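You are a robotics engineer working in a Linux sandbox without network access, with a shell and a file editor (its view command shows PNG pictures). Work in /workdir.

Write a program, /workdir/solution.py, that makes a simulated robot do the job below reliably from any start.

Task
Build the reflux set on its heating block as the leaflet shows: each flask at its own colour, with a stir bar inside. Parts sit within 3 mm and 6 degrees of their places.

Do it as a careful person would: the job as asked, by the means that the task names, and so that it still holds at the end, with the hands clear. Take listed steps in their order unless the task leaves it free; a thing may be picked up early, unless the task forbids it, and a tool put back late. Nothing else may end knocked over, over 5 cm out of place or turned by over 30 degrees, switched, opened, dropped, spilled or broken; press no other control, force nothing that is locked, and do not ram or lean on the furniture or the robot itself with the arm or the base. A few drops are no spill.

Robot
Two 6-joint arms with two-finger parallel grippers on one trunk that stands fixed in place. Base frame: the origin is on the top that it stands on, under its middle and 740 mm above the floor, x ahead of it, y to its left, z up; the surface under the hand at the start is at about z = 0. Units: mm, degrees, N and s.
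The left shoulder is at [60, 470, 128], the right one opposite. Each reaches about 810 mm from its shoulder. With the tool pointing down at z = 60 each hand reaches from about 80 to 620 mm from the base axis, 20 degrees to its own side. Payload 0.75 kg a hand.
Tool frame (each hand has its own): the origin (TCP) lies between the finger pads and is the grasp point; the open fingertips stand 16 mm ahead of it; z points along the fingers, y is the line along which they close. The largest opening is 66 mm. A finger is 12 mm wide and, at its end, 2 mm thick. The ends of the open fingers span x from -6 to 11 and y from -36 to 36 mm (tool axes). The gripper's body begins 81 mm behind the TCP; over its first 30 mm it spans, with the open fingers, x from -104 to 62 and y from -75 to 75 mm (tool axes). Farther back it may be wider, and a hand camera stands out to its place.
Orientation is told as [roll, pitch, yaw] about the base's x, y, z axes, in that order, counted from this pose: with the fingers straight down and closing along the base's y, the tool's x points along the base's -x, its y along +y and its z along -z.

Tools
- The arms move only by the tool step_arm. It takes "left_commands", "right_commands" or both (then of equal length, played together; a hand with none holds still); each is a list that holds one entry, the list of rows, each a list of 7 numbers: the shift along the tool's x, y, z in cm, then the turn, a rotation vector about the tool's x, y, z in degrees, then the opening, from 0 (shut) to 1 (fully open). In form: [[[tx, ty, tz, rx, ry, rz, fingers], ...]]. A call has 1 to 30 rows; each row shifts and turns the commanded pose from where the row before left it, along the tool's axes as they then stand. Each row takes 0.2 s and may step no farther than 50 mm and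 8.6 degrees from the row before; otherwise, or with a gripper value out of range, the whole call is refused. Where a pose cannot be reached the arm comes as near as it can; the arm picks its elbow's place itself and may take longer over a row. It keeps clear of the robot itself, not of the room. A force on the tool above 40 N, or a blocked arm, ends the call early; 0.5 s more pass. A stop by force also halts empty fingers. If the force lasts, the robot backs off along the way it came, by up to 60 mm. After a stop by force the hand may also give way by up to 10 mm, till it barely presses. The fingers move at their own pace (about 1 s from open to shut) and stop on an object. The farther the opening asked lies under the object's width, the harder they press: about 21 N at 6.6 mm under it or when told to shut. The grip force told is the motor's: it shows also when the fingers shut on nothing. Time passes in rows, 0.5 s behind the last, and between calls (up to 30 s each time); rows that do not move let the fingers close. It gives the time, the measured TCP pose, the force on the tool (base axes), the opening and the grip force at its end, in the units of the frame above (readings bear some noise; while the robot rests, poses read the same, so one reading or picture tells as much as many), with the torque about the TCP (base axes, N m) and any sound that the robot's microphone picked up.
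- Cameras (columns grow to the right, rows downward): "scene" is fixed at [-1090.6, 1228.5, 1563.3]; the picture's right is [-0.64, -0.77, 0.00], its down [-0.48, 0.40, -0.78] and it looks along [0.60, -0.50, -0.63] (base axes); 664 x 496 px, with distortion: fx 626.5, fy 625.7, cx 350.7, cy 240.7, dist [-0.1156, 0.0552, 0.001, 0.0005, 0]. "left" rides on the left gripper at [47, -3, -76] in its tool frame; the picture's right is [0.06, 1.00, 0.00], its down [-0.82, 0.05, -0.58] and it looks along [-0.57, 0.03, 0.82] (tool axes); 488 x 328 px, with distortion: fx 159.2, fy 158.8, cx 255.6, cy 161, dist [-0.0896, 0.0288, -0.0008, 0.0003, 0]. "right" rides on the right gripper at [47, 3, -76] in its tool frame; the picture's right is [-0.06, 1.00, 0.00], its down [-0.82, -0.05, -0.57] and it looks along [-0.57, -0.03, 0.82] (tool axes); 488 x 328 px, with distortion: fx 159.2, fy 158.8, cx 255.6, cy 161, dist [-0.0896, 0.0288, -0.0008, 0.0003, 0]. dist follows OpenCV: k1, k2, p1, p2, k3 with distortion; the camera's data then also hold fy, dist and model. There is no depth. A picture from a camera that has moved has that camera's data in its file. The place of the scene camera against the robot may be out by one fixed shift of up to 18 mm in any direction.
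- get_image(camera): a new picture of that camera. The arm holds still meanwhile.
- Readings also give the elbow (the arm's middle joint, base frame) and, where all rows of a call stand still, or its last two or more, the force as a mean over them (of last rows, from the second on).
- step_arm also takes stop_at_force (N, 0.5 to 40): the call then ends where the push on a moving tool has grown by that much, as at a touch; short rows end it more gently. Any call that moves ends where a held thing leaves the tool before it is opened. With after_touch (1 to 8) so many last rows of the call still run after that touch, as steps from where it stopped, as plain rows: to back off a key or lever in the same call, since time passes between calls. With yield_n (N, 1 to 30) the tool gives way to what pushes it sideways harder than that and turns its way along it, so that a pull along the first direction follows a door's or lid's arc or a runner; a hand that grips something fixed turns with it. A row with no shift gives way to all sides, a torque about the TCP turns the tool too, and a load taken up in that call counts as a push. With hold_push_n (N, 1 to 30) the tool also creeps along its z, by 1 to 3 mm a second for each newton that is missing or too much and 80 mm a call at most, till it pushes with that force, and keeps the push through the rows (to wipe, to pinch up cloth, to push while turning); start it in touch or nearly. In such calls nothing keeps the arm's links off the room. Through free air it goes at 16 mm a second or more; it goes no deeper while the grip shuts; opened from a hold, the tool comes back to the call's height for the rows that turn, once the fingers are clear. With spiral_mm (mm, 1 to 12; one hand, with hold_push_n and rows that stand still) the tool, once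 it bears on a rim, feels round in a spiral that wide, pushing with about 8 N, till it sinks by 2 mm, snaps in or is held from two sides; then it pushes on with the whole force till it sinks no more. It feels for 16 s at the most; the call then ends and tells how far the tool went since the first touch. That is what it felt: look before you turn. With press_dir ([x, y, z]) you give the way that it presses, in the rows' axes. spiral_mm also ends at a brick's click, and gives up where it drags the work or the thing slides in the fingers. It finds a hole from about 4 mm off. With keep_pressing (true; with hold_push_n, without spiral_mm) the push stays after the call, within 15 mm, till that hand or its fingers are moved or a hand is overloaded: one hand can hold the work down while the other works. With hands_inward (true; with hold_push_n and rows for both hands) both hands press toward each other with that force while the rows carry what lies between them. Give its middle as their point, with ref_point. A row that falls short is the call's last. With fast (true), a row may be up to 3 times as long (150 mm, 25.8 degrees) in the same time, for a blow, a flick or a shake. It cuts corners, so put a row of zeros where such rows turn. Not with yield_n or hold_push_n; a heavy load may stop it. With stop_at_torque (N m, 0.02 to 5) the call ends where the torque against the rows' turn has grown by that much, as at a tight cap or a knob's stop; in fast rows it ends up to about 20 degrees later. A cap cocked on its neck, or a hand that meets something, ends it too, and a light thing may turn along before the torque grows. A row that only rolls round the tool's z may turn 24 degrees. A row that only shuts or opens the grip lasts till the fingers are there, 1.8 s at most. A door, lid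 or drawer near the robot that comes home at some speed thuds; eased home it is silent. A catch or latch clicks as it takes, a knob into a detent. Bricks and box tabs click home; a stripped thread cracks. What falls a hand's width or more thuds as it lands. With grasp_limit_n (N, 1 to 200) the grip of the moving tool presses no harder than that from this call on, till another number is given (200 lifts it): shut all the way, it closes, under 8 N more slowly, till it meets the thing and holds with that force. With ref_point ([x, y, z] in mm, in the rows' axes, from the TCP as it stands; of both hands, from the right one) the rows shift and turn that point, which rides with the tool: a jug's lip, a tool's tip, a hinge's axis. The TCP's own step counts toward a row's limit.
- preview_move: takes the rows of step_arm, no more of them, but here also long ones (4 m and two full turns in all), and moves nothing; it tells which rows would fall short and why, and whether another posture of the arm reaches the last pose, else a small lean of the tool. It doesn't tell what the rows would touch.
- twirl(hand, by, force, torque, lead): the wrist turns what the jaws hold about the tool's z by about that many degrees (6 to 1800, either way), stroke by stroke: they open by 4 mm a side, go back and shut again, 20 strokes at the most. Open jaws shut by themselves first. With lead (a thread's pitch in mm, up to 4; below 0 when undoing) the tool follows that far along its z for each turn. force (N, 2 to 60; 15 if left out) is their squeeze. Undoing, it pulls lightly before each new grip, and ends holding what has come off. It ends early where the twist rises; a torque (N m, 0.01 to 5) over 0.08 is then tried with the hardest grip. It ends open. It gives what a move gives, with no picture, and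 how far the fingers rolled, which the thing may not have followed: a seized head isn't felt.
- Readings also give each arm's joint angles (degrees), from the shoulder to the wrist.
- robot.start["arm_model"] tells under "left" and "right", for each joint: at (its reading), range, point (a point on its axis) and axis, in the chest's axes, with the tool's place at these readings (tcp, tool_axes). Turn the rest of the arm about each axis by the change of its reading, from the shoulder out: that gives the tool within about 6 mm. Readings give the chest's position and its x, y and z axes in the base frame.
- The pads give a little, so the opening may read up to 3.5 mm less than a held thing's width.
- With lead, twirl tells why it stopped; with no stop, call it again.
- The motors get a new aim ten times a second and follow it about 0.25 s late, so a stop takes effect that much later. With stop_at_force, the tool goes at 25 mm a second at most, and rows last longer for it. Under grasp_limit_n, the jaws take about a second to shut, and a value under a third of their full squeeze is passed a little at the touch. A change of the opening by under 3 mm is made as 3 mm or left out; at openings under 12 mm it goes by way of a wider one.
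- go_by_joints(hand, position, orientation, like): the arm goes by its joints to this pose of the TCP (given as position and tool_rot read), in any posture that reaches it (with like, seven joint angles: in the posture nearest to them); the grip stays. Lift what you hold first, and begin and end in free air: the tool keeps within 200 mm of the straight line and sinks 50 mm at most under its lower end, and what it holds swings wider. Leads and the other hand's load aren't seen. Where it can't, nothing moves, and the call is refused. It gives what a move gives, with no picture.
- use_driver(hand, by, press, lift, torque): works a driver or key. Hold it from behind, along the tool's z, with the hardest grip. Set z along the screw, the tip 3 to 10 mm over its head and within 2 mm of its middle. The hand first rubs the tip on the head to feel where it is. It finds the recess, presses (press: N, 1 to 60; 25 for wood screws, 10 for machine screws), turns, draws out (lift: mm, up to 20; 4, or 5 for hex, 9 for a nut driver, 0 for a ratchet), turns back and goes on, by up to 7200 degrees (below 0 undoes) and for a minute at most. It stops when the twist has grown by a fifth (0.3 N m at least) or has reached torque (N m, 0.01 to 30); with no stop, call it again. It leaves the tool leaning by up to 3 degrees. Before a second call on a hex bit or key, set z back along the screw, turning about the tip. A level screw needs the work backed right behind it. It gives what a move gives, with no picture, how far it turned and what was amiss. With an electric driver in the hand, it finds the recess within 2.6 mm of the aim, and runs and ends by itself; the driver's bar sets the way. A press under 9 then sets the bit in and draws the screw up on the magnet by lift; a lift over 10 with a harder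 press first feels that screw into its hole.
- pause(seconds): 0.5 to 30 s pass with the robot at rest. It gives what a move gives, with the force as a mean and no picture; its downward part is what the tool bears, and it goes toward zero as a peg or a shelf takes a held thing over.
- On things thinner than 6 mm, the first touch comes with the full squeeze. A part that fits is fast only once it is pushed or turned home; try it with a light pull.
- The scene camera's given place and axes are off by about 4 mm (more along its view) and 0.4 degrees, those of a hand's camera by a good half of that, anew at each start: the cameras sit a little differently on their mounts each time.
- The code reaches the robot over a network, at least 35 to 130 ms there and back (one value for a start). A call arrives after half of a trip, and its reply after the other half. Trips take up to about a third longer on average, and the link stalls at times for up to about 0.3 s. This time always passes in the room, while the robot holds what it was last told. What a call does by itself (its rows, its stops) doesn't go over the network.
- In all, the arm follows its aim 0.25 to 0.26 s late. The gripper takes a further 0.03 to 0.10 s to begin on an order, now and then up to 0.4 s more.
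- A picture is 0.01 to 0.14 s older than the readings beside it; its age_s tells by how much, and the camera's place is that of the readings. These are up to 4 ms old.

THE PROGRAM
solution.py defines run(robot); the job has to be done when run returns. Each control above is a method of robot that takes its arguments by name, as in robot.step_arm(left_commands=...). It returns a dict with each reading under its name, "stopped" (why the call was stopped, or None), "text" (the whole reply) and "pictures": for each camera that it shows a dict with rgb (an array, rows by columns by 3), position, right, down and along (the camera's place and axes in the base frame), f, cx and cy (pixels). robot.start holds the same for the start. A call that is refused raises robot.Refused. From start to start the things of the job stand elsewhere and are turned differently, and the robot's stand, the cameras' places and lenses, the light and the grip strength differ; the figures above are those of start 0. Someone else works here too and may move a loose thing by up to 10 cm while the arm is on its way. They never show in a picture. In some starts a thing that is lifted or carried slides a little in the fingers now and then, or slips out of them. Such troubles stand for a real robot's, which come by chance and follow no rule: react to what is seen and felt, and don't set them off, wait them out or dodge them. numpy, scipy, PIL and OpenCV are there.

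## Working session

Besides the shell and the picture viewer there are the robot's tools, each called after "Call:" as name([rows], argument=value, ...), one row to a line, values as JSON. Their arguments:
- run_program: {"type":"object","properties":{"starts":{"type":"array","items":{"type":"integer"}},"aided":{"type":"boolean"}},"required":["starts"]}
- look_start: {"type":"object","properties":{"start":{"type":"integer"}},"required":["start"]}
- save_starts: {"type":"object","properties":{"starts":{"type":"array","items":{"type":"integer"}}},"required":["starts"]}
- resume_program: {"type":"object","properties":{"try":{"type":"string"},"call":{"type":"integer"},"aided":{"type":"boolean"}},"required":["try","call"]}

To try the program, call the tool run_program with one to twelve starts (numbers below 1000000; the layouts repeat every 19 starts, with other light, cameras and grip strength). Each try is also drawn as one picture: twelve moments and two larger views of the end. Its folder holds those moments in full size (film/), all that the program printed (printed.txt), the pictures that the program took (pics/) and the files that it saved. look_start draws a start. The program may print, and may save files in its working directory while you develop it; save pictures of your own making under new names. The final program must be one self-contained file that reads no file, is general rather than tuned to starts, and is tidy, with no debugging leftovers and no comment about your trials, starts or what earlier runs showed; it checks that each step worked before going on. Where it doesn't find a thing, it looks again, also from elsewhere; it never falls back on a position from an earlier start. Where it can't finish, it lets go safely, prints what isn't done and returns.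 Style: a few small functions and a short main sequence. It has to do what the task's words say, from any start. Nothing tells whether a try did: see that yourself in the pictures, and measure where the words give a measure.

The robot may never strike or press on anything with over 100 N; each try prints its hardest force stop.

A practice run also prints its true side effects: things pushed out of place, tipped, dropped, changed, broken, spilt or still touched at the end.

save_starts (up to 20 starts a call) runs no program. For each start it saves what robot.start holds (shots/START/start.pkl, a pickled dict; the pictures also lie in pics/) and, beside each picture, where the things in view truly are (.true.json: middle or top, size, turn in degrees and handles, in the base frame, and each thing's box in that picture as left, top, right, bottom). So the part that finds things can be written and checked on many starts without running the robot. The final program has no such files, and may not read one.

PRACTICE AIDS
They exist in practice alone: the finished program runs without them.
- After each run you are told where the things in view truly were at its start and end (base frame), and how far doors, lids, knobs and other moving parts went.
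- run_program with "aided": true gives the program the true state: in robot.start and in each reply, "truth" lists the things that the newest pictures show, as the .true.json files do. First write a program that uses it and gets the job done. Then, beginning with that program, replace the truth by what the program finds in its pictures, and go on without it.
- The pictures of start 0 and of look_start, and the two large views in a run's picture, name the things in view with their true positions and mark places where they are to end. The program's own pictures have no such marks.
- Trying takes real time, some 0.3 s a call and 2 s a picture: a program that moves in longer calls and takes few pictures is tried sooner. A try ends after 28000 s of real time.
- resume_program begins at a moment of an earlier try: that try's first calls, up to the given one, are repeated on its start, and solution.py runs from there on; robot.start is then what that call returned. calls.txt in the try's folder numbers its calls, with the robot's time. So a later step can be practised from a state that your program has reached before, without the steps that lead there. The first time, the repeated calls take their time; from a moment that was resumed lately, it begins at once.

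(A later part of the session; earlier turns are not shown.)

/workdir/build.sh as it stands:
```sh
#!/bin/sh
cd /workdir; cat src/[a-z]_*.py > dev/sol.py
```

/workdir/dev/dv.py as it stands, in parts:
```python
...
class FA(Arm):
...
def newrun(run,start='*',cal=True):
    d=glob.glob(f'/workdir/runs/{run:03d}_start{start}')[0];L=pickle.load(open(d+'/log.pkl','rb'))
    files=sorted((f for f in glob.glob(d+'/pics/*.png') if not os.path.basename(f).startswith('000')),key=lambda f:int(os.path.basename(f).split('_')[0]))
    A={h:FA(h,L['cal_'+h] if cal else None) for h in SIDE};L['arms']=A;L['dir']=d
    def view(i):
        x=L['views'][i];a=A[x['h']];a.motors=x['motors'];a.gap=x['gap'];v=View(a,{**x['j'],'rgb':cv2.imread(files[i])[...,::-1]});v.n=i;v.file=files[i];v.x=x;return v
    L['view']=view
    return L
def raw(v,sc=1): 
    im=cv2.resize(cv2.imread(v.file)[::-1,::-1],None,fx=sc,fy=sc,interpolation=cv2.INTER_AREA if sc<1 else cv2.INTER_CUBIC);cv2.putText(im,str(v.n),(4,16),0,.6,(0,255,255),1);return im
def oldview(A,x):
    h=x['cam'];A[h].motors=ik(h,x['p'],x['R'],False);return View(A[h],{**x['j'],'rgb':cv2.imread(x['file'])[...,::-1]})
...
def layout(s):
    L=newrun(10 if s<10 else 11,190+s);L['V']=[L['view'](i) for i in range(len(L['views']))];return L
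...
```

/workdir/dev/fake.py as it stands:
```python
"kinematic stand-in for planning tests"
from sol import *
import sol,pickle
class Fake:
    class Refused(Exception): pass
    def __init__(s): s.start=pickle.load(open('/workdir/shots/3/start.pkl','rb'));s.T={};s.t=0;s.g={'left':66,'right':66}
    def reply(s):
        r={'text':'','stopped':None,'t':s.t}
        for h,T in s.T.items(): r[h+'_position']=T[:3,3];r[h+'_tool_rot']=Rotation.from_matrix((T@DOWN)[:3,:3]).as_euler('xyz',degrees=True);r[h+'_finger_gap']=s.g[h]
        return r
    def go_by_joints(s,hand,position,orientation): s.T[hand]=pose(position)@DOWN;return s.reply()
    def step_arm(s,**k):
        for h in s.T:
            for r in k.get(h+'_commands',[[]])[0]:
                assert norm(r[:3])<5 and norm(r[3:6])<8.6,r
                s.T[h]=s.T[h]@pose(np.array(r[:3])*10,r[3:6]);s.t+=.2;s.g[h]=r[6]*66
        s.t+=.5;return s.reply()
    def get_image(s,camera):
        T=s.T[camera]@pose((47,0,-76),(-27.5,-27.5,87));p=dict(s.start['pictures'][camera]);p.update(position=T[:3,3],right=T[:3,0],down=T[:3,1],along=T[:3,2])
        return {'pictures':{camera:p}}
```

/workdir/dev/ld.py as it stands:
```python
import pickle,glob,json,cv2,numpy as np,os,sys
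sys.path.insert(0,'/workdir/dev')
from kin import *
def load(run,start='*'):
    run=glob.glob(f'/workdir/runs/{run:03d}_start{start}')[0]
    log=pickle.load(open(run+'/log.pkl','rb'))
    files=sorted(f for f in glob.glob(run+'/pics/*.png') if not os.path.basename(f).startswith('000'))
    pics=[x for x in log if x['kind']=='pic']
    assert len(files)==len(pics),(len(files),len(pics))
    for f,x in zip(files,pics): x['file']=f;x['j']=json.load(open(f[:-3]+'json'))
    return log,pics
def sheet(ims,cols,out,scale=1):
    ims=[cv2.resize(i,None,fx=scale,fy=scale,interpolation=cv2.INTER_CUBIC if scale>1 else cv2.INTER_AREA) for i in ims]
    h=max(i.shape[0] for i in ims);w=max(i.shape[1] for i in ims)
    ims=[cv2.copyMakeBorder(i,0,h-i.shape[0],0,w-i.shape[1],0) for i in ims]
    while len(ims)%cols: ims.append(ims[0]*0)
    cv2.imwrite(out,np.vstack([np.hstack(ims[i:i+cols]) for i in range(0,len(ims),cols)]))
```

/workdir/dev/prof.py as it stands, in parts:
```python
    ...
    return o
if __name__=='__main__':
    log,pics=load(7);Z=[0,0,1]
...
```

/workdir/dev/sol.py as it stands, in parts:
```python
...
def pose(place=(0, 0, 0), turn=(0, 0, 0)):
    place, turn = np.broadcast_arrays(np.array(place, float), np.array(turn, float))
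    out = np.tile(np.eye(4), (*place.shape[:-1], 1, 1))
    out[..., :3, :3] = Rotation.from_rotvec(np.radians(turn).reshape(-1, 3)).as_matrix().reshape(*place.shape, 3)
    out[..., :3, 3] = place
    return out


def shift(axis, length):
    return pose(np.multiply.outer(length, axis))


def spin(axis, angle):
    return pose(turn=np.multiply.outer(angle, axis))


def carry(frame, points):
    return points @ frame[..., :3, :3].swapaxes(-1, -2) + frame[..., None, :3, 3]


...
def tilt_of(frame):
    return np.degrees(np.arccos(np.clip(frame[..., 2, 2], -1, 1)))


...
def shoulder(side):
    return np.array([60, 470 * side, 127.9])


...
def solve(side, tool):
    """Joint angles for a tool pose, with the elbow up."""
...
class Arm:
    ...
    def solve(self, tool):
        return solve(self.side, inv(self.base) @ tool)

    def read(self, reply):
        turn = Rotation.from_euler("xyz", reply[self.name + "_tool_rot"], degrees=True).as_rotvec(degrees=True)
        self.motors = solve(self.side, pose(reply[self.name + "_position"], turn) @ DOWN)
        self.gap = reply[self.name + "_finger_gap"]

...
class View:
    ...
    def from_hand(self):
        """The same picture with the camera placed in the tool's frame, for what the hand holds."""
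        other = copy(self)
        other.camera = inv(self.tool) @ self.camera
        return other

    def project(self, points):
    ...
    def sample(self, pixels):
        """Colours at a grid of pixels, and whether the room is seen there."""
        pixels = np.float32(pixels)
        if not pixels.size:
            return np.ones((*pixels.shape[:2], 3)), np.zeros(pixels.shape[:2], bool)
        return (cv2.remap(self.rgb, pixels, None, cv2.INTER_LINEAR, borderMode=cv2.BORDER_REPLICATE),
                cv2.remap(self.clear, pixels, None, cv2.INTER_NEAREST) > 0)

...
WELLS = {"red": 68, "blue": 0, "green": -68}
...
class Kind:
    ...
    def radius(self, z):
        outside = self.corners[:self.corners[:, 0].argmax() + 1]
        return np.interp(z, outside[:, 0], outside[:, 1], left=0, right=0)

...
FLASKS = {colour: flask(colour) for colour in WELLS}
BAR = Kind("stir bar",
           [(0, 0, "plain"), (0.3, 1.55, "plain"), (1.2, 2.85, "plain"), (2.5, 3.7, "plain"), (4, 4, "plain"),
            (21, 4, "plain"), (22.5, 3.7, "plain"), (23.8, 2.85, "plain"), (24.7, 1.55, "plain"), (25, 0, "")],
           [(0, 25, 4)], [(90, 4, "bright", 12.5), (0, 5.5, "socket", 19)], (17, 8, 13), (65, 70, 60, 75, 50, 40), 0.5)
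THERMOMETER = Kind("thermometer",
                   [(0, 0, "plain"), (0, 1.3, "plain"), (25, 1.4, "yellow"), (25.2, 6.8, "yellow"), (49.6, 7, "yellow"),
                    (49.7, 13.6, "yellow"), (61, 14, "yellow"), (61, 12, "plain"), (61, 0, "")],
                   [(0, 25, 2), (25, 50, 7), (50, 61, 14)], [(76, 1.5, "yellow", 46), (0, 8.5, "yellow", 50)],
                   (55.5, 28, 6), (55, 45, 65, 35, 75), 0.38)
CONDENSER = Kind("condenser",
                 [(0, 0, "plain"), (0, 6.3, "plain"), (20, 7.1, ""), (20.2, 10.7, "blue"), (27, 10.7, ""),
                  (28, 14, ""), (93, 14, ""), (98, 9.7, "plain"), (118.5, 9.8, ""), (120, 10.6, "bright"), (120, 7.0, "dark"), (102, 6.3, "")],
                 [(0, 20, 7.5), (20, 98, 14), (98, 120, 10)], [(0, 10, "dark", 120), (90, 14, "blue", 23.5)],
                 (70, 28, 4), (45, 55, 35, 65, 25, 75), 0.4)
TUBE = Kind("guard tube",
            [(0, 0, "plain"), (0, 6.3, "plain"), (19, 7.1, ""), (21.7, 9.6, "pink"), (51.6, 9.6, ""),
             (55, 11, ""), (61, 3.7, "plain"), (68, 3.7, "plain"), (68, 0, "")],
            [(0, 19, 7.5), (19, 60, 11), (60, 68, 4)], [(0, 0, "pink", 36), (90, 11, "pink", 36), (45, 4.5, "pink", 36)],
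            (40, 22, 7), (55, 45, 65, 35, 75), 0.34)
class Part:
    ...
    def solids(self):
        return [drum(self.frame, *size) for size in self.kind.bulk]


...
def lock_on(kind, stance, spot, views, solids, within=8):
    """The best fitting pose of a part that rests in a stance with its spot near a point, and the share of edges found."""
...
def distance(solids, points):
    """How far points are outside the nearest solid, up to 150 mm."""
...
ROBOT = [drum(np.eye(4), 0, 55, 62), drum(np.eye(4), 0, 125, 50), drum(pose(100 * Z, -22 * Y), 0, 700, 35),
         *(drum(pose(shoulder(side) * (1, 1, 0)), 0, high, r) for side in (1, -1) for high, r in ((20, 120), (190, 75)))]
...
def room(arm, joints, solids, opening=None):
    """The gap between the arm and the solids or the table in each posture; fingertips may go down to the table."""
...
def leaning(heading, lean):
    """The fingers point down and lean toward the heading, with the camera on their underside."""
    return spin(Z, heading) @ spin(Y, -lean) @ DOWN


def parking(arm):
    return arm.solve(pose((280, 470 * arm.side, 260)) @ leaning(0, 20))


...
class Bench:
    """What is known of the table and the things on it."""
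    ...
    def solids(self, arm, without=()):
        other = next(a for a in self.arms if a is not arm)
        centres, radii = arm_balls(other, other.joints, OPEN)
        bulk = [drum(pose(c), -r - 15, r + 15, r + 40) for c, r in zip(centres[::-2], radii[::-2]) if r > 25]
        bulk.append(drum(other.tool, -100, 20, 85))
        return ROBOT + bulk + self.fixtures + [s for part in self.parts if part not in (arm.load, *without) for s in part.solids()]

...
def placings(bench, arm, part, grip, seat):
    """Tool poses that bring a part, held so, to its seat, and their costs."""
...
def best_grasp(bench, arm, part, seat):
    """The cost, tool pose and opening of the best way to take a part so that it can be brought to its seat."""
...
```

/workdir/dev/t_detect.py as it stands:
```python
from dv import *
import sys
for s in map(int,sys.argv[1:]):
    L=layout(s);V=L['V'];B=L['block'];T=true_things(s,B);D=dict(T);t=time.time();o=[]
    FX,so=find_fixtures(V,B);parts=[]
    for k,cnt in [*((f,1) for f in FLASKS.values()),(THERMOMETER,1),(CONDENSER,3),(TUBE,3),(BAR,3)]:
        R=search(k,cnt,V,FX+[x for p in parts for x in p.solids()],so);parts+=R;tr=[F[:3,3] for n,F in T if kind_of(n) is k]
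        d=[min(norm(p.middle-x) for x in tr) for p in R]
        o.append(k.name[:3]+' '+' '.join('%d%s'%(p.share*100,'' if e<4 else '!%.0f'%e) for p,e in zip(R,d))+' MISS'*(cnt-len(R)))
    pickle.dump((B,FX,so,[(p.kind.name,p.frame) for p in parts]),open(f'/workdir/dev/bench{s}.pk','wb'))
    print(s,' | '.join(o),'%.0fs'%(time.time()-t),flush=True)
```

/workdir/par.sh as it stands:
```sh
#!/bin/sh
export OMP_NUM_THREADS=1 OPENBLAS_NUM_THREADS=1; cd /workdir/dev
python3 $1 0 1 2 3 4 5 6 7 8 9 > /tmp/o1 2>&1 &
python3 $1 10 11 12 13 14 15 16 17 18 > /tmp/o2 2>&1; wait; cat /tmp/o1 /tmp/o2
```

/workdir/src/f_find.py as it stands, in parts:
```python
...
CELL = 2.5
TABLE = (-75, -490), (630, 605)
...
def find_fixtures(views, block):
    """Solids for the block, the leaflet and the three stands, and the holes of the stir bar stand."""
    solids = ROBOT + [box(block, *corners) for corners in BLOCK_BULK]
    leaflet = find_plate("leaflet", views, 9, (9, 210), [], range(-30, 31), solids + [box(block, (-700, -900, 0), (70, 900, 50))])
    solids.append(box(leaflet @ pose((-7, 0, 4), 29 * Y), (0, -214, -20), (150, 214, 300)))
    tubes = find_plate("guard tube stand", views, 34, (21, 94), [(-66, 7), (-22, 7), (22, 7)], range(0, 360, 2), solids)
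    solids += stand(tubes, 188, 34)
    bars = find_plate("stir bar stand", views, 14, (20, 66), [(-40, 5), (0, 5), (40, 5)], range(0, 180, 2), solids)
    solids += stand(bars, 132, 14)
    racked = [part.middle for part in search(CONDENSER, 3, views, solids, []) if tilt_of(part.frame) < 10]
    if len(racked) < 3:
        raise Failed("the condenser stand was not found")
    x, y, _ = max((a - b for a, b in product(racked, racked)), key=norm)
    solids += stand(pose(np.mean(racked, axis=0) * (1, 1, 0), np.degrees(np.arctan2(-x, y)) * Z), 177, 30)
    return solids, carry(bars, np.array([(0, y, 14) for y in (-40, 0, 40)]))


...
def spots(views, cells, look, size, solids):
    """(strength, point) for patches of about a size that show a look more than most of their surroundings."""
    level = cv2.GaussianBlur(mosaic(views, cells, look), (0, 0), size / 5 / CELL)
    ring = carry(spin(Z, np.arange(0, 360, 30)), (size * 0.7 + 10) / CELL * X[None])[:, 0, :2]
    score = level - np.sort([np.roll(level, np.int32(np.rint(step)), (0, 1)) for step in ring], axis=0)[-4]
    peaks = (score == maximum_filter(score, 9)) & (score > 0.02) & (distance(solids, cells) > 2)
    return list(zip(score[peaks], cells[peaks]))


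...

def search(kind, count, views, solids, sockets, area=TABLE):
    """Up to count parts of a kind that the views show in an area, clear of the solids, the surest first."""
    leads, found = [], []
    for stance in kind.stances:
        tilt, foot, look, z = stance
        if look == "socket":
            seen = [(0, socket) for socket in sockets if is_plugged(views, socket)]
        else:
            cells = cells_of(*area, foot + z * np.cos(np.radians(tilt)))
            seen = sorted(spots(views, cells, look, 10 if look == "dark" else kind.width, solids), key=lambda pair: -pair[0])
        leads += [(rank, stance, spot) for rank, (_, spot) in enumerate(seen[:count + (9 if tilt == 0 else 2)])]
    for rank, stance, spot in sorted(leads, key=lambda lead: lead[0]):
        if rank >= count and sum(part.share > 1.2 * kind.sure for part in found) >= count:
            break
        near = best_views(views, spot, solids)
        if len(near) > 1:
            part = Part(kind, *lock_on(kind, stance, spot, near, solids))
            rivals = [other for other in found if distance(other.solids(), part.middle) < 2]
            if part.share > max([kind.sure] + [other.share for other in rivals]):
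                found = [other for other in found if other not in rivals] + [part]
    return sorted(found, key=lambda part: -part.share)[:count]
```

```bash
cd /workdir; python3 - <<'E'
import re
p='src/f_find.py';s=open(p).read()
s=s.replace("size / 5 / CELL","size / 4 / CELL")
s=s.replace("part = Part(kind, *lock_on(kind, stance, spot, near, solids))","part = Part(kind, *lock_on(kind, stance, spot, near, solids, 4 + kind.radius(stance[3])))")
s=s.replace('''    racked = [part.middle for part in search(CONDENSER, 3, views, solids, []) if tilt_of(part.frame) < 10]
''','''    racked = [part.middle for part in search(CONDENSER, 3, views, solids, [], stances=CONDENSER.stances[:1])]
''')
s=s.replace("def search(kind, count, views, solids, sockets, area=TABLE):","def search(kind, count, views, solids, sockets, area=TABLE, stances=None):")
s=s.replace("for stance in kind.stances:\n        tilt, foot, look, z","for stance in stances or kind.stances:\n        tilt, foot, look, z")
open(p,'w').write(s)
p='dev/t_detect.py';s=open(p).read()
s=s.replace("dev/bench{s}.pk","dev/bench/bench{s}.pk")
open(p,'w').write(s)
E
./build.sh; time ./par.sh t_detect.py
```

```text
0 red 80 | blu 82 | gre 79 | the 62 | con 73 72 62 | gua 64 54 50 | sti 90 89 88 33s
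1 red 73 | blu 72 | gre 79 | the 60 | con 81 66 56 | gua 56 54 48 | sti 94 88 86 35s
2 red 77 | blu 79 | gre 80 | the 65 | con 76 72 63 | gua 64 55 52 | sti 96 95 64 34s
3 red 77 | blu 81 | gre 82 | the 56 | con 74 69 56 | gua 62 53 45 | sti 92 90 80 35s
4 red 72 | blu 76 | gre 73 | the 62 | con 64 61 53 | gua 52 43 43 | sti 88 78 77 30s
5 red 82 | blu 81 | gre 78 | the 65 | con 76 74 57 | gua 62 56 54 | sti 94 94 89 34s
6 red 77 | blu 79 | gre 79 | the 64 | con 80 76 67 | gua 61 56 51 | sti 93 83 70 37s
7 red 85 | blu 79 | gre 81 | the 65 | con 81 74 72 | gua 68 53 53 | sti 88 86 55 27s
8 red 72 | blu 75 | gre 74 | the 69 | con 81 75 65 | gua 65 61!4 60 | sti 94 88 87 26s
9 red 83 | blu 84 | gre 82 | the 64 | con 83 77 70 | gua 57 52 52 | sti 91 88 83 28s
10 red 78 | blu 78 | gre 81 | the 63 | con 74 72 67 | gua 62 60 39 | sti 94 93 91 30s
11 red 71 | blu 79 | gre 75 | the 61 | con 80 78 73 | gua 64 62 56 | sti 98 96 91 29s
12 red 78 | blu 80 | gre 80 | the 50 | con 70 70 67 | gua 57 51 46 | sti 94 91 87 42s
13 red 81 | blu 86 | gre 82 | the 67 | con 77 70 68 | gua 72 56 45 | sti 89 83 79 29s
14 red 72 | blu 77 | gre 73 | the 59 | con 73 72 71 | gua 54 54 52 | sti 95 89 83 32s
15 red 74 | blu 73 | gre 80 | the 67 | con 72 72 71 | gua 58 56 54 | sti 93 81 65 32s
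16 red 72 | blu 74 | gre 77 | the 56 | con 66 60 52 | gua 58 53 53 | sti 89 85 81 39s
17 red 83 | blu 80 | gre 79 | the 65 | con 76 74 71 | gua 64 47 44 | sti 89 88 58 29s
18 red 83 | blu 81 | gre 84 | the 55 | con 75 71 70 | gua 63 59 49 | sti 96 92 91 25s
real	5m39.826s
user	10m36.950s
sys	0m5.416s
```

```bash
cd /workdir; cat > dev/tb.py <<'E'
"bench from cache with a kinematic fake"
from fake import *
import time,os,json
np.set_printoptions(precision=2,suppress=True,linewidth=190)
KINDS={k.name:k for k in [*FLASKS.values(),BAR,THERMOMETER,CONDENSER,TUBE]}
def bench(s):
    b=Bench(Fake());b.block,b.fixtures,b.sockets,P=pickle.load(open(f'/workdir/dev/bench/bench{s}.pk','rb'))
    b.fixtures=b.fixtures[len(ROBOT):];b.parts=[Part(KINDS[n],f) for n,f in P]
    for a in b.arms: a.motors=a.aim=parking(a);b.arms[0].robot.T[a.name]=a.tool
    return b
STEPS=[(FLASKS[c],WELLS[c],46) for c in('green','blue','red')]+[(BAR,y,111) for y in(-68,0,68)]+[(THERMOMETER,-120,37)]+[(k,y,z) for k,z in((CONDENSER,94),(TUBE,195)) for y in(68,0,-68)]
E
cat > dev/t.py <<'E'
from tb import *
import sys
for s in map(int,sys.argv[1:]):
    b=bench(s);free=list(b.parts);out=[];t=time.time()
    for k,y,z in STEPS:
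        seat=b.block@pose((0,y,z));o=[(*best_grasp(b,a,p,seat),a,p) for a in b.arms for p in free if p.kind is k]
        c,tool,op,fr,a,p=min(o,key=lambda x:x[0]);out.append('%s%s %.0f/%d'%(k.name[:2],a.name[0].upper(),c,0 if tool is None else round(180-tilt_of(inv(tool)@fr))));free.remove(p);p.frame=seat
        if k is BAR: b.parts.remove(p)
    print(s,' '.join(out),'%.0fs'%(time.time()-t))
E
./par.sh t.py
```

```text
0 grL 1/40 blL 1/40 reL 1/40 stL 4/65 stL 4/65 stL 5/65 thR 3/75 coR 0/45 coR 0/45 coR 1/45 guR 1/55 guL 1/55 guR 1/45 5s
1 grL 1/40 blL 1/40 reL 1/40 stL 4/65 stL 4/65 stL 99/0 thR 1/55 coR 0/45 coR 0/45 coR 1/45 guR 1/55 guR 1/55 guR 1/45 4s
2 grL 1/40 blL 1/40 reL 1/40 stL 4/65 stL 6/75 stL 99/0 thL 99/0 coL 1/45 coR 1/45 coR 1/45 guL 1/55 guR 1/55 guR 1/55 4s
3 grL 1/40 blL 1/40 reL 1/40 stL 4/65 stL 5/75 stL 6/70 thR 1/55 coR 0/45 coR 1/45 coR 1/45 guR 1/55 guL 1/55 guR 2/35 4s
4 grL 1/40 blL 1/40 reL 1/40 stL 5/50 stL 7/50 stL 99/0 thR 4/55 coR 1/45 coR 1/45 coR 1/45 guR 1/55 guR 1/55 guL 1/55 4s
5 grL 1/40 blL 1/40 reL 1/40 stL 4/65 stL 4/65 stL 4/65 thR 10/75 coR 1/45 coR 1/45 coR 1/45 guR 1/55 guL 1/55 guR 1/55 4s
6 grL 1/40 blL 1/40 reL 1/40 stL 4/65 stL 5/50 stL 99/0 thL 99/0 coR 0/45 coR 0/45 coR 1/45 guR 1/55 guR 1/45 guR 4/35 4s
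7 grL 1/40 blL 1/40 reL 1/40 stL 4/65 stL 4/65 stL 99/0 thL 99/0 coR 0/45 coR 0/45 coR 0/45 guR 1/55 guR 1/55 guR 1/45 4s
8 grL 1/40 blL 1/40 reL 1/40 stL 4/65 stL 4/70 stL 99/0 thR 1/55 coR 0/45 coR 0/45 coR 1/45 guR 1/55 guR 1/55 guR 1/55 4s
9 grL 1/40 blL 1/40 reL 1/40 stL 4/65 stL 4/65 stL 4/65 thL 99/0 coR 1/45 coR 1/45 coR 1/45 guL 1/55 guR 1/55 guR 1/55 6s
10 grL 1/40 blL 1/40 reL 1/40 stL 4/65 stL 4/65 stL 9/65 thL 99/0 coR 0/45 coR 0/45 coR 0/45 guL 1/55 guR 1/45 guR 1/55 5s
11 grL 1/40 blL 1/40 reL 1/40 stL 4/65 stL 4/65 stL 4/65 thR 1/55 coR 1/45 coR 1/45 coR 1/45 guR 1/55 guL 1/55 guL 99/0 4s
12 grL 1/40 blL 1/40 reL 1/40 stL 4/65 stL 4/65 stL 4/65 thR 1/55 coR 1/45 coR 1/45 coR 1/45 guR 1/55 guR 1/55 guR 1/45 4s
13 grL 1/40 blL 1/40 reL 1/40 stL 4/65 stL 4/65 stL 4/65 thR 3/45 coR 0/45 coR 0/45 coR 0/45 guR 1/55 guR 1/55 guL 3/75 5s
14 grL 1/40 blL 1/40 reL 1/40 stL 4/65 stL 4/65 stL 5/70 thR 1/65 coR 0/45 coR 0/45 coR 1/45 guR 1/55 guL 1/55 guR 2/45 5s
15 grL 1/40 blL 1/40 reL 1/40 stL 4/65 stL 99/0 stL 99/0 thR 3/75 coR 0/45 coR 0/45 coR 1/45 guR 1/45 guR 1/45 guR 2/75 4s
16 grL 1/40 blL 1/40 reL 1/40 stL 4/65 stL 4/65 stL 99/0 thR 1/55 coR 1/45 coR 1/45 coR 1/45 guR 1/55 guR 0/55 guR 1/55 4s
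17 grL 1/40 blL 1/40 reL 1/40 stL 4/65 stL 7/50 stL 99/0 thR 1/55 coR 0/45 coR 0/45 coR 0/45 guR 1/55 guL 3/55 guL 6/45 4s
18 grL 1/40 blL 1/40 reL 1/40 stL 4/65 stL 4/65 stL 4/65 thL 99/0 coR 0/45 coR 0/45 coR 0/45 guR 1/55 guL 1/55 guR 1/55 4s
```

```bash
cd /workdir; cat > dev/t2.py <<'E'
from tb import *
import sys
def table(b,arm,part,seat,leans,flip,frame):
    kind=part.kind;o=[]
    for lean in leans:
        grasp = shift(Z, kind.hold) @ leaning(0, lean) @ spin(Z,flip)@ pose((-1, 0, -kind.bite))
        rolls=HEADINGS if tilt_of(frame)<60 else np.array([0])
        tools = frame @ spin(Z, rolls) @ grasp
        tips = carry(tools, np.array([(x, y * (kind.width / 2 + 2), 16) for x in (-6, 11) for y in (1, -1)]))
        tools = shift(Z, (1.3 - tips[..., 2].min(1)).clip(0)) @ tools
        pc=placings(b, arm, part, inv(grasp), seat)[1].min()
        J=arm.solve(np.array([shift(Z, rise) @ tools @ shift(Z, -back) for rise, back in ((0, 0), (0, 20), (0, APPROACH), (30, 0))]))
        gaps=room(arm,J,b.solids(arm),kind.width+14).min(0);k=np.argmax(gaps)
        margin=np.minimum(J-JOINT_LOW,JOINT_HIGH-J).min(0)[k]
        o.append('%d:%s/%.0f'%(lean,'q%d'%(margin.argmin()+1) if margin.min()<0 else '%.0f'%gaps[k],pc))
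    return ' '.join(o)
for s in map(int,sys.argv[1:]):
    b=bench(s);free=list(b.parts)
    for k,y,z in STEPS:
        seat=b.block@pose((0,y,z));o=[(*best_grasp(b,a,p,seat),a,p) for a in b.arms for p in free if p.kind is k]
        c,tool,op,fr,a,p=min(o,key=lambda x:x[0])
        if c>=99:
            tilt=tilt_of(p.frame);frame = pose(p.frame[:3, 3]) @ spin(Z, np.degrees(np.arctan2(p.frame[1, 2], p.frame[0, 2]))) @ spin(Y, tilt)
            print(s,k.name,p.middle,p.frame[:3,2])
            for a in b.arms:
              if norm(p.middle-shoulder(a.side))<600:
                for fr in [frame, frame @ pose(k.length * Z, 180 * X)] if k is BAR and tilt > 45 else [frame]:
                  for flip in(0,180): print('    ',a.name,flip,table(b,a,p,seat,(35,45,55,65,75,85,95,105),flip,fr))
        free.remove(p);p.frame=seat
        if k is BAR: b.parts.remove(p)
E
./par.sh t2.py
```

```text
1 stir bar [226.42 217.79   4.27] [ 0.99 -0.14  0.  ]
     left 0 35:-16/1 45:-6/2 55:-6/3 65:-5/3 75:-4/4 85:-4/4 95:-4/4 105:-5/5
     left 180 35:-6/1 45:-6/1 55:-5/1 65:-5/1 75:-3/1 85:-5/2 95:-4/113 105:-4/213
     left 0 35:-17/1 45:-4/2 55:-4/3 65:-4/3 75:-4/4 85:-6/4 95:-6/4 105:-2/5
     left 180 35:-4/1 45:-4/1 55:-4/1 65:-4/1 75:-3/1 85:-6/2 95:-6/113 105:-3/213
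2 stir bar [253.54 395.    16.57] [-0.  0.  1.]
     left 0 35:-1/1 45:q6/2 55:q6/3 65:q6/3 75:q6/4 85:q6/4 95:q5/4 105:q6/5
     left 180 35:1/1 45:1/1 55:-4/1 65:-31/1 75:-58/1 85:q5/2 95:q3/113 105:q5/213
2 thermometer [385.32 -81.9    8.64] [ 0.04 -0.97  0.24]
     right 0 35:-27/0 45:-25/0 55:-25/0 65:-17/0 75:-18/0 85:-19/0 95:-12/4 105:-8/128
     right 180 35:-28/0 45:-25/0 55:-25/0 65:-19/0 75:-18/0 85:-18/136 95:-10/255 105:-8/463
4 stir bar [266.72 444.97   4.89] [-0.7   0.71 -0.  ]
     left 0 35:q3/1 45:q3/2 55:q3/3 65:q3/3 75:q3/4 85:q3/4 95:4/4 105:3/5
     left 180 35:q3/1 45:q3/1 55:q3/1 65:q3/1 75:q3/1 85:q3/2 95:4/113 105:3/213
     left 0 35:-16/1 45:-7/2 55:-6/3 65:-4/3 75:-3/4 85:-1/4 95:1/4 105:q3/5
     left 180 35:-7/1 45:-6/1 55:-4/1 65:-3/1 75:-2/1 85:-1/2 95:1/113 105:q3/213
6 stir bar [118.93 220.8   16.84] [-0.  0.  1.]
     left 0 35:-0/1 45:q6/2 55:q6/3 65:q3/3 75:-18/4 85:-36/4 95:q5/4 105:-82/5
     left 180 35:1/1 45:1/1 55:-4/1 65:-31/1 75:q5/1 85:-83/2 95:q5/113 105:q5/213
6 thermometer [ 398.09 -202.62    8.3 ] [0.42 0.88 0.24]
     right 0 35:q5/0 45:-47/0 55:-32/0 65:-18/0 75:-4/0 85:-7/0 95:-10/3 105:-14/128
     right 180 35:q5/0 45:-18/0 55:-6/0 65:7/0 75:2/0 85:-8/136 95:-9/255 105:-16/463
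7 stir bar [168.   212.68  17.39] [-0. -0.  1.]
     left 0 35:0/1 45:-1/2 55:-1/3 65:-2/3 75:-17/4 85:-35/4 95:-56/4 105:q6/5
     left 180 35:2/1 45:1/1 55:-3/1 65:-31/1 75:-57/1 85:-82/2 95:q3/113 105:q2/213
7 thermometer [ 481.5  -177.96    8.16] [-0.97  0.07  0.23]
     right 0 35:-20/0 45:-14/0 55:-7/0 65:-9/0 75:-9/1 85:-8/3 95:-8/118 105:-6/132
     right 180 35:-23/0 45:-13/0 55:-7/0 65:-10/0 75:-8/2 85:-9/136 95:-33/255 105:-56/463
8 stir bar [237.43 216.36   4.68] [-0.87  0.5  -0.  ]
     left 0 35:q3/1 45:q3/2 55:q3/3 65:1/3 75:1/4 85:1/4 95:-5/4 105:-5/5
     left 180 35:q3/1 45:q3/1 55:q3/1 65:2/1 75:2/1 85:2/2 95:-5/113 105:-6/213
     left 0 35:-17/1 45:-18/2 55:-15/3 65:-11/3 75:-7/4 85:-6/4 95:-2/4 105:2/5
     left 180 35:-18/1 45:-17/1 55:-12/1 65:-9/1 75:-6/1 85:-5/2 95:-1/113 105:3/213
9 thermometer [ 238.13 -388.28    7.91] [-0.97 -0.03  0.23]
     right 0 35:q3/0 45:q3/0 55:q3/0 65:q3/0 75:q3/0 85:5/0 95:7/3 105:7/128
     right 180 35:q3/0 45:q3/0 55:q3/0 65:q3/0 75:q3/0 85:6/136 95:7/255 105:7/463
10 thermometer [ 104.46 -118.93    7.95] [ 0.05 -0.97  0.24]
     right 0 35:q3/0 45:q5/0 55:-10/0 65:-8/0 75:-7/0 85:q6/1 95:q6/113 105:q6/146
     right 180 35:q3/0 45:q5/0 55:-9/0 65:-8/0 75:-7/0 85:-5/136 95:-3/255 105:-1/463
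11 guard tube [108.92 -66.35  10.65] [-0.99 -0.11 -0.02]
     left 0 35:-60/0 45:-71/0 55:-52/0 65:-30/0 75:-13/0 85:-2/0 95:4/0 105:7/0
     left 180 35:-62/0 45:-73/0 55:-49/0 65:-28/0 75:-11/0 85:7/0 95:7/0 105:7/0
     right 0 35:-54/0 45:-54/0 55:-44/0 65:-30/0 75:-13/0 85:-2/0 95:4/0 105:7/0
     right 180 35:-55/0 45:-53/0 55:-41/0 65:-28/0 75:-11/0 85:7/0 95:7/0 105:7/0
15 stir bar [142.46 113.45   4.57] [0.93 0.36 0.  ]
     left 0 35:-44/1 45:-36/2 55:-26/3 65:-17/3 75:-17/4 85:-6/4 95:7/4 105:7/5
     left 180 35:-36/1 45:-34/1 55:-18/1 65:-3/1 75:7/1 85:7/2 95:7/113 105:-1/213
     left 0 35:-37/1 45:-35/2 55:-25/3 65:-21/3 75:-7/4 85:7/4 95:7/4 105:7/5
     left 180 35:-35/1 45:-28/1 55:2/1 65:7/1 75:7/1 85:7/2 95:-1/113 105:-16/213
15 stir bar [180.55 373.66  18.05] [-0. -0.  1.]
     left 0 35:q3/1 45:q3/2 55:-1/3 65:-1/3 75:q6/4 85:q6/4 95:q6/4 105:q6/5
     left 180 35:3/1 45:q3/1 55:-3/1 65:-30/1 75:-56/1 85:-82/2 95:q3/113 105:q3/213
16 stir bar [279.82 247.6    4.23] [0.78 0.62 0.01]
     left 0 35:-16/1 45:-3/2 55:-5/3 65:-8/3 75:-9/4 85:-15/4 95:-21/4 105:-20/5
     left 180 35:-1/1 45:-3/1 55:-5/1 65:-6/1 75:-10/1 85:-16/2 95:-21/113 105:-21/213
     left 0 35:-19/1 45:-22/2 55:-20/3 65:-18/3 75:-19/4 85:-16/4 95:-18/4 105:-13/5
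     left 180 35:-22/1 45:-21/1 55:-19/1 65:-18/1 75:-18/1 85:-17/2 95:-17/113 105:-14/213
17 stir bar [169.47 363.79  17.52] [-0. -0.  1.]
     left 0 35:q3/1 45:-1/2 55:-1/3 65:-2/3 75:q6/4 85:q6/4 95:q6/4 105:q3/5
     left 180 35:q3/1 45:2/1 55:-3/1 65:-30/1 75:-57/1 85:-82/2 95:q3/113 105:q3/213
18 thermometer [330.56 -57.3    6.43] [ 0.11 -0.96  0.26]
     right 0 35:-39/0 45:-37/0 55:-33/0 65:-30/0 75:-14/0 85:-15/0 95:-16/3 105:-17/128
     right 180 35:-27/0 45:-19/0 55:-11/0 65:-13/0 75:-14/0 85:-15/136 95:-16/255 105:-19/463
```

```bash
cd /workdir; rm -f v/*.png; cat > dev/top.py <<'E'
from dv import *
import tb
def top(s,c,half=90,px=330,z=5,L=None):
    L=L or layout(s);V=L['V'];b=tb.bench(s)
    g=np.linspace(half,-half,px);x,y=np.meshgrid(c[0]+g,c[1]+g,indexing='ij');P=np.stack([x,y,0*x+z],-1)
    tot=np.zeros((px,px,3));W=np.zeros((px,px))+1e-30
    for v in V:
        col,cl=v.sample(v.project(P));e=v.camera[:3,3]-P;d=norm(e,axis=-1);w=cl*(e[...,2]/d).clip(0)**16*(200/d)**4
        tot+=col*w[...,None];W+=w
    im=np.uint8((tot/W[...,None]*115).clip(0,255))[...,::-1].copy()
    for zz,colr in((2,(0,255,0)),(25,(0,255,255)),(55,(0,0,255))):
        m=np.uint8(distance(ROBOT+b.fixtures+[q for p in b.parts for q in p.solids()],P*(1,1,0)+zz*Z)<0)
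        cv2.drawContours(im,cv2.findContours(m,cv2.RETR_LIST,cv2.CHAIN_APPROX_NONE)[0],-1,colr,1)
    cv2.putText(im,str(s),(4,16),0,.6,(255,0,255),2);return im
if __name__=='__main__':
    C=[(1,226,218),(2,385,-82),(4,267,445),(6,398,-202),(7,481,-178),(8,237,216),(10,104,-119),(11,109,-66),(16,280,247),(18,330,-57),(17,164,-124),(15,268,-221)]
    I=[top(s,(x,y)) for s,x,y in C]
    cv2.imwrite('/workdir/v/a.png',np.vstack([np.hstack(I[i:i+4]) for i in(0,4,8)]))
E
cd dev; python3 top.py
```

```text
(no output)
```

View /workdir/v/a.png

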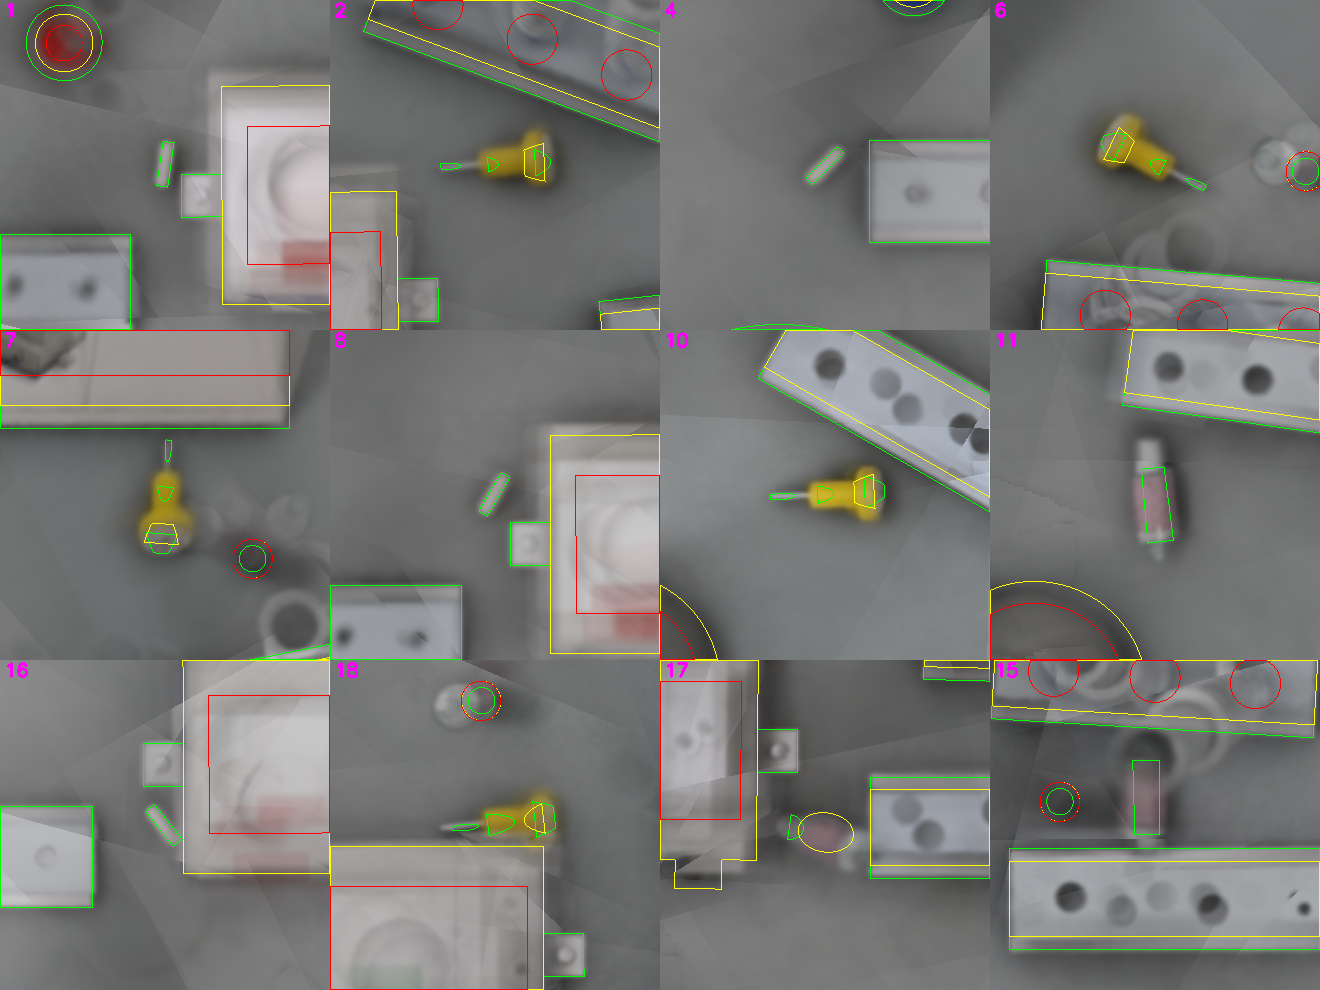

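```bash
cd /workdir; rm -f v/*.png; cat > dev/t2.py <<'E'
from dv import *
L=newrun(9);ids=[63,64,65,66,69,70,71,72,73]
I=[raw(L['view'](i),0.9) for i in ids]
cv2.imwrite('/workdir/v/a.png',np.vstack([np.hstack(I[i:i+3]) for i in(0,3,6)]))
E
cd dev; python3 t2.py
```

```text
(no output)
```

View /workdir/v/a.png

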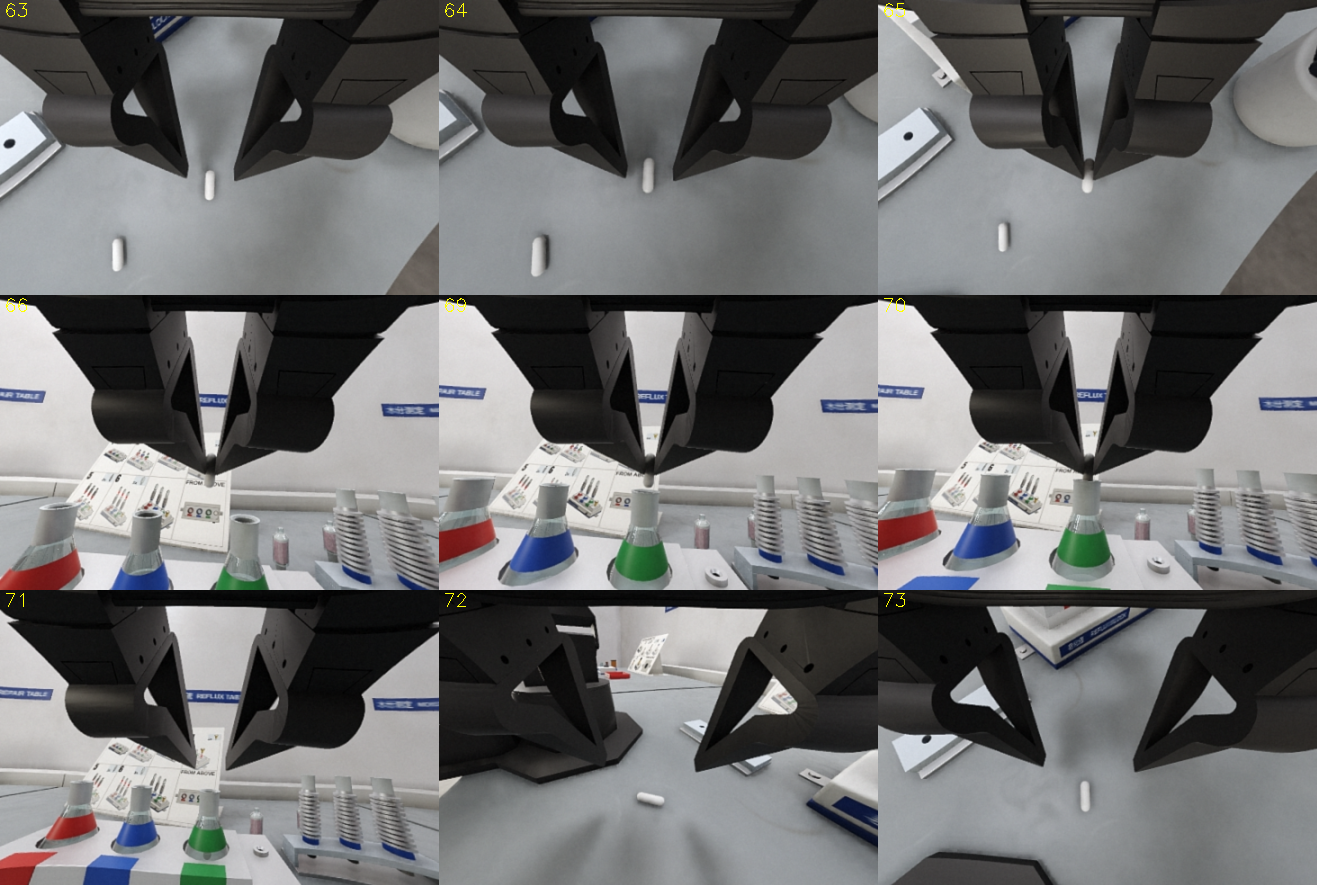

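```bash
cd /workdir; ls runs/007_start3/pics | grep png | tr '\n' ' '; echo; cat dev/close.py | tail -30; cat dev/ld.py | head -40
```

```text
000_left.png 000_right.png 000_scene.png 013_right.png 022_right.png 032_right.png 041_right.png 049_right.png 059_right.png 061_left.png 064_left.png 066_left.png 068_left.png 081_left.png 085_left.png 090_left.png 095_left.png 106_left.png 111_left.png 123_right.png 127_right.png 132_right.png 136_right.png 141_right.png 149_right.png 153_right.png 157_right.png 162_right.png 173_right.png 177_right.png 189_right.png 193_right.png 
    for g in (1,.3):
      L.g=g
      for spin in (0,90,-90):
        goto(L,[250,130,170],orient(-90,0,spin));goto(Rr,[250,-40,260],orient(85,55,0));Rr.pic()
    L.g=1
    for g in(.45,.3,.12,0):
        L.g=g;L.path([],still=1);L.pic()
    L.g=1
    goto(Rr,[250,-300,250],orient(90,10,0))
    def views(a,c,az,lst):
        for lean,d,dz in lst:
            R=orient(az,lean,0);p=np.array(c)-d*np.array([np.cos(np.radians(az)),np.sin(np.radians(az)),0])+[0,0,dz]
            if goto(a,p,R,False): a.pic()
    goto(L,[330,420,160],orient(-20,40,0))
    views(L,[375,370,0],-20,[(55,10,45),(55,0,60),(35,0,85),(0,0,95),(-20,0,100)])
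    goto(L,[300,350,160],orient(-70,0,0))
    goto(L,[202,231,100],orient(-65,0,0))
    views(L,[202,231,0],-65,[(0,0,30),(20,0,30)])
    goto(L,[202,300,200],orient(-65,0,0))
    goto(Rr,[320,-350,170],orient(30,45,0))
    views(Rr,[352,-327,0],35,[(55,5,45),(55,-10,55),(35,0,80),(0,0,100),(-20,0,100)])
    goto(Rr,[340,-300,190],orient(50,45,0))
    views(Rr,[362,-244,0],50,[(55,30,135),(55,20,100),(35,0,150),(0,0,160)])
    goto(Rr,[200,-130,190],orient(50,20,0))
    goto(Rr,[198,-103,120],orient(0,0,0))
    views(Rr,[198,-103,0],0,[(0,0,60),(10,0,50)])
    goto(Rr,[198,-103,130],orient(0,0,0))
    goto(Rr,[305,-15,110],orient(70,20,0))
    views(Rr,[308,-12,0],70,[(20,0,85),(0,-30,90)])
    pickle.dump(log,open('log.pkl','wb'))
import pickle,glob,json,cv2,numpy as np,os,sys
sys.path.insert(0,'/workdir/dev')
from kin import *
def load(run,start='*'):
    run=glob.glob(f'/workdir/runs/{run:03d}_start{start}')[0]
    log=pickle.load(open(run+'/log.pkl','rb'))
    files=sorted(f for f in glob.glob(run+'/pics/*.png') if not os.path.basename(f).startswith('000'))
    pics=[x for x in log if x['kind']=='pic']
    assert len(files)==len(pics),(len(files),len(pics))
    for f,x in zip(files,pics): x['file']=f;x['j']=json.load(open(f[:-3]+'json'))
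    return log,pics
def sheet(ims,cols,out,scale=1):
    ims=[cv2.resize(i,None,fx=scale,fy=scale,interpolation=cv2.INTER_CUBIC if scale>1 else cv2.INTER_AREA) for i in ims]
    h=max(i.shape[0] for i in ims);w=max(i.shape[1] for i in ims)
    ims=[cv2.copyMakeBorder(i,0,h-i.shape[0],0,w-i.shape[1],0) for i in ims]
    while len(ims)%cols: ims.append(ims[0]*0)
    cv2.imwrite(out,np.vstack([np.hstack(ims[i:i+cols]) for i in range(0,len(ims),cols)]))
```

```bash
cd /workdir; rm -f v/*.png; cat > dev/t2.py <<'E'
from dv import *
log,P=load(7);A={h:FA(h,None) for h in SIDE}
cal=pickle.load(open('/workdir/dev/cal3.pkl','rb'));print(type(cal), cal if not isinstance(cal,dict) else cal.keys())
I=[]
for x in P[:6]:
    v=oldview(A,x);im=cv2.imread(x['file']);im=np.uint8(255*(im/255.)**.55);print(x.keys())
    I.append(cv2.resize(im[40:260,130:390],None,fx=1.7,fy=1.7,interpolation=cv2.INTER_CUBIC))
sheet(I,3,'/workdir/v/a.png')
E
cd dev; python3 t2.py | tail -3 | cut -c1-600
```

```text
dict_keys(['kind', 'h', 'cam', 'q', 'p', 'R', 'cp', 'cR', 'gap', 'truth', 'file', 'j'])
dict_keys(['kind', 'h', 'cam', 'q', 'p', 'R', 'cp', 'cR', 'gap', 'truth', 'file', 'j'])
dict_keys(['kind', 'h', 'cam', 'q', 'p', 'R', 'cp', 'cR', 'gap', 'truth', 'file', 'j'])
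```

View /workdir/v/a.png

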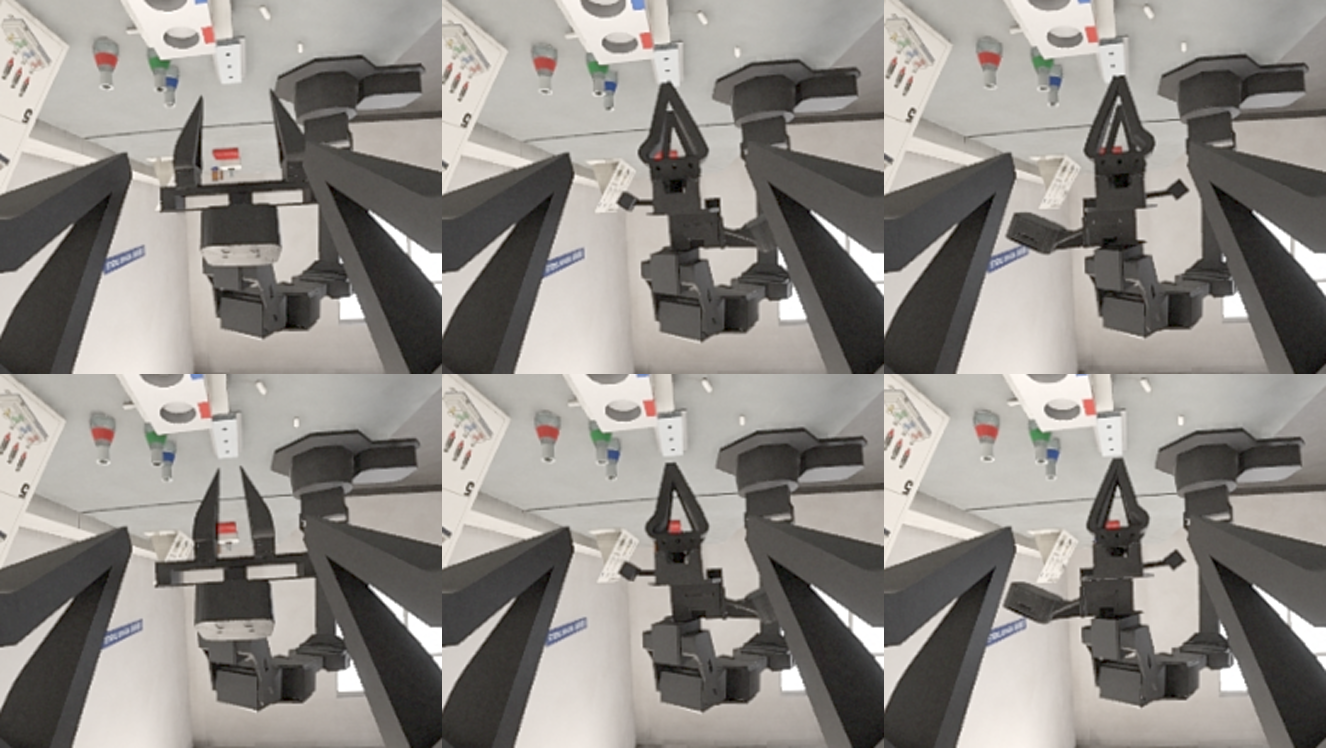

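```bash
cd /workdir; rm -f v/*.png; cat > dev/t2.py <<'E'
from dv import *
I=[]
for s,i in((3,12),(6,45)):
  L=newrun(10,190+s);v=L['view'](i).from_hand();im=cv2.imread(v.file);im=np.uint8(255*(im/255.)**.5)
  for side in(1,-1):
    sc=7;x,z=np.meshgrid(np.arange(-22,24,1/sc),np.arange(-45,25,1/sc));P=np.stack([x,0*x+side*v.x['gap']/2,z],-1)
    o=cv2.remap(im,np.float32(v.project(P)),None,cv2.INTER_CUBIC)
    for a in range(-20,24,5):
        for b in range(-44,25,5): cv2.circle(o,((a+22)*sc,(b+45)*sc),1+2*(a==0 and b==16),(0,255,0),-1)
    I.append(o)
sheet(I,4,'/workdir/v/a.png')
E
cd dev; python3 t2.py | tail -3 | cut -c1-600
```

```text
(no output)
```

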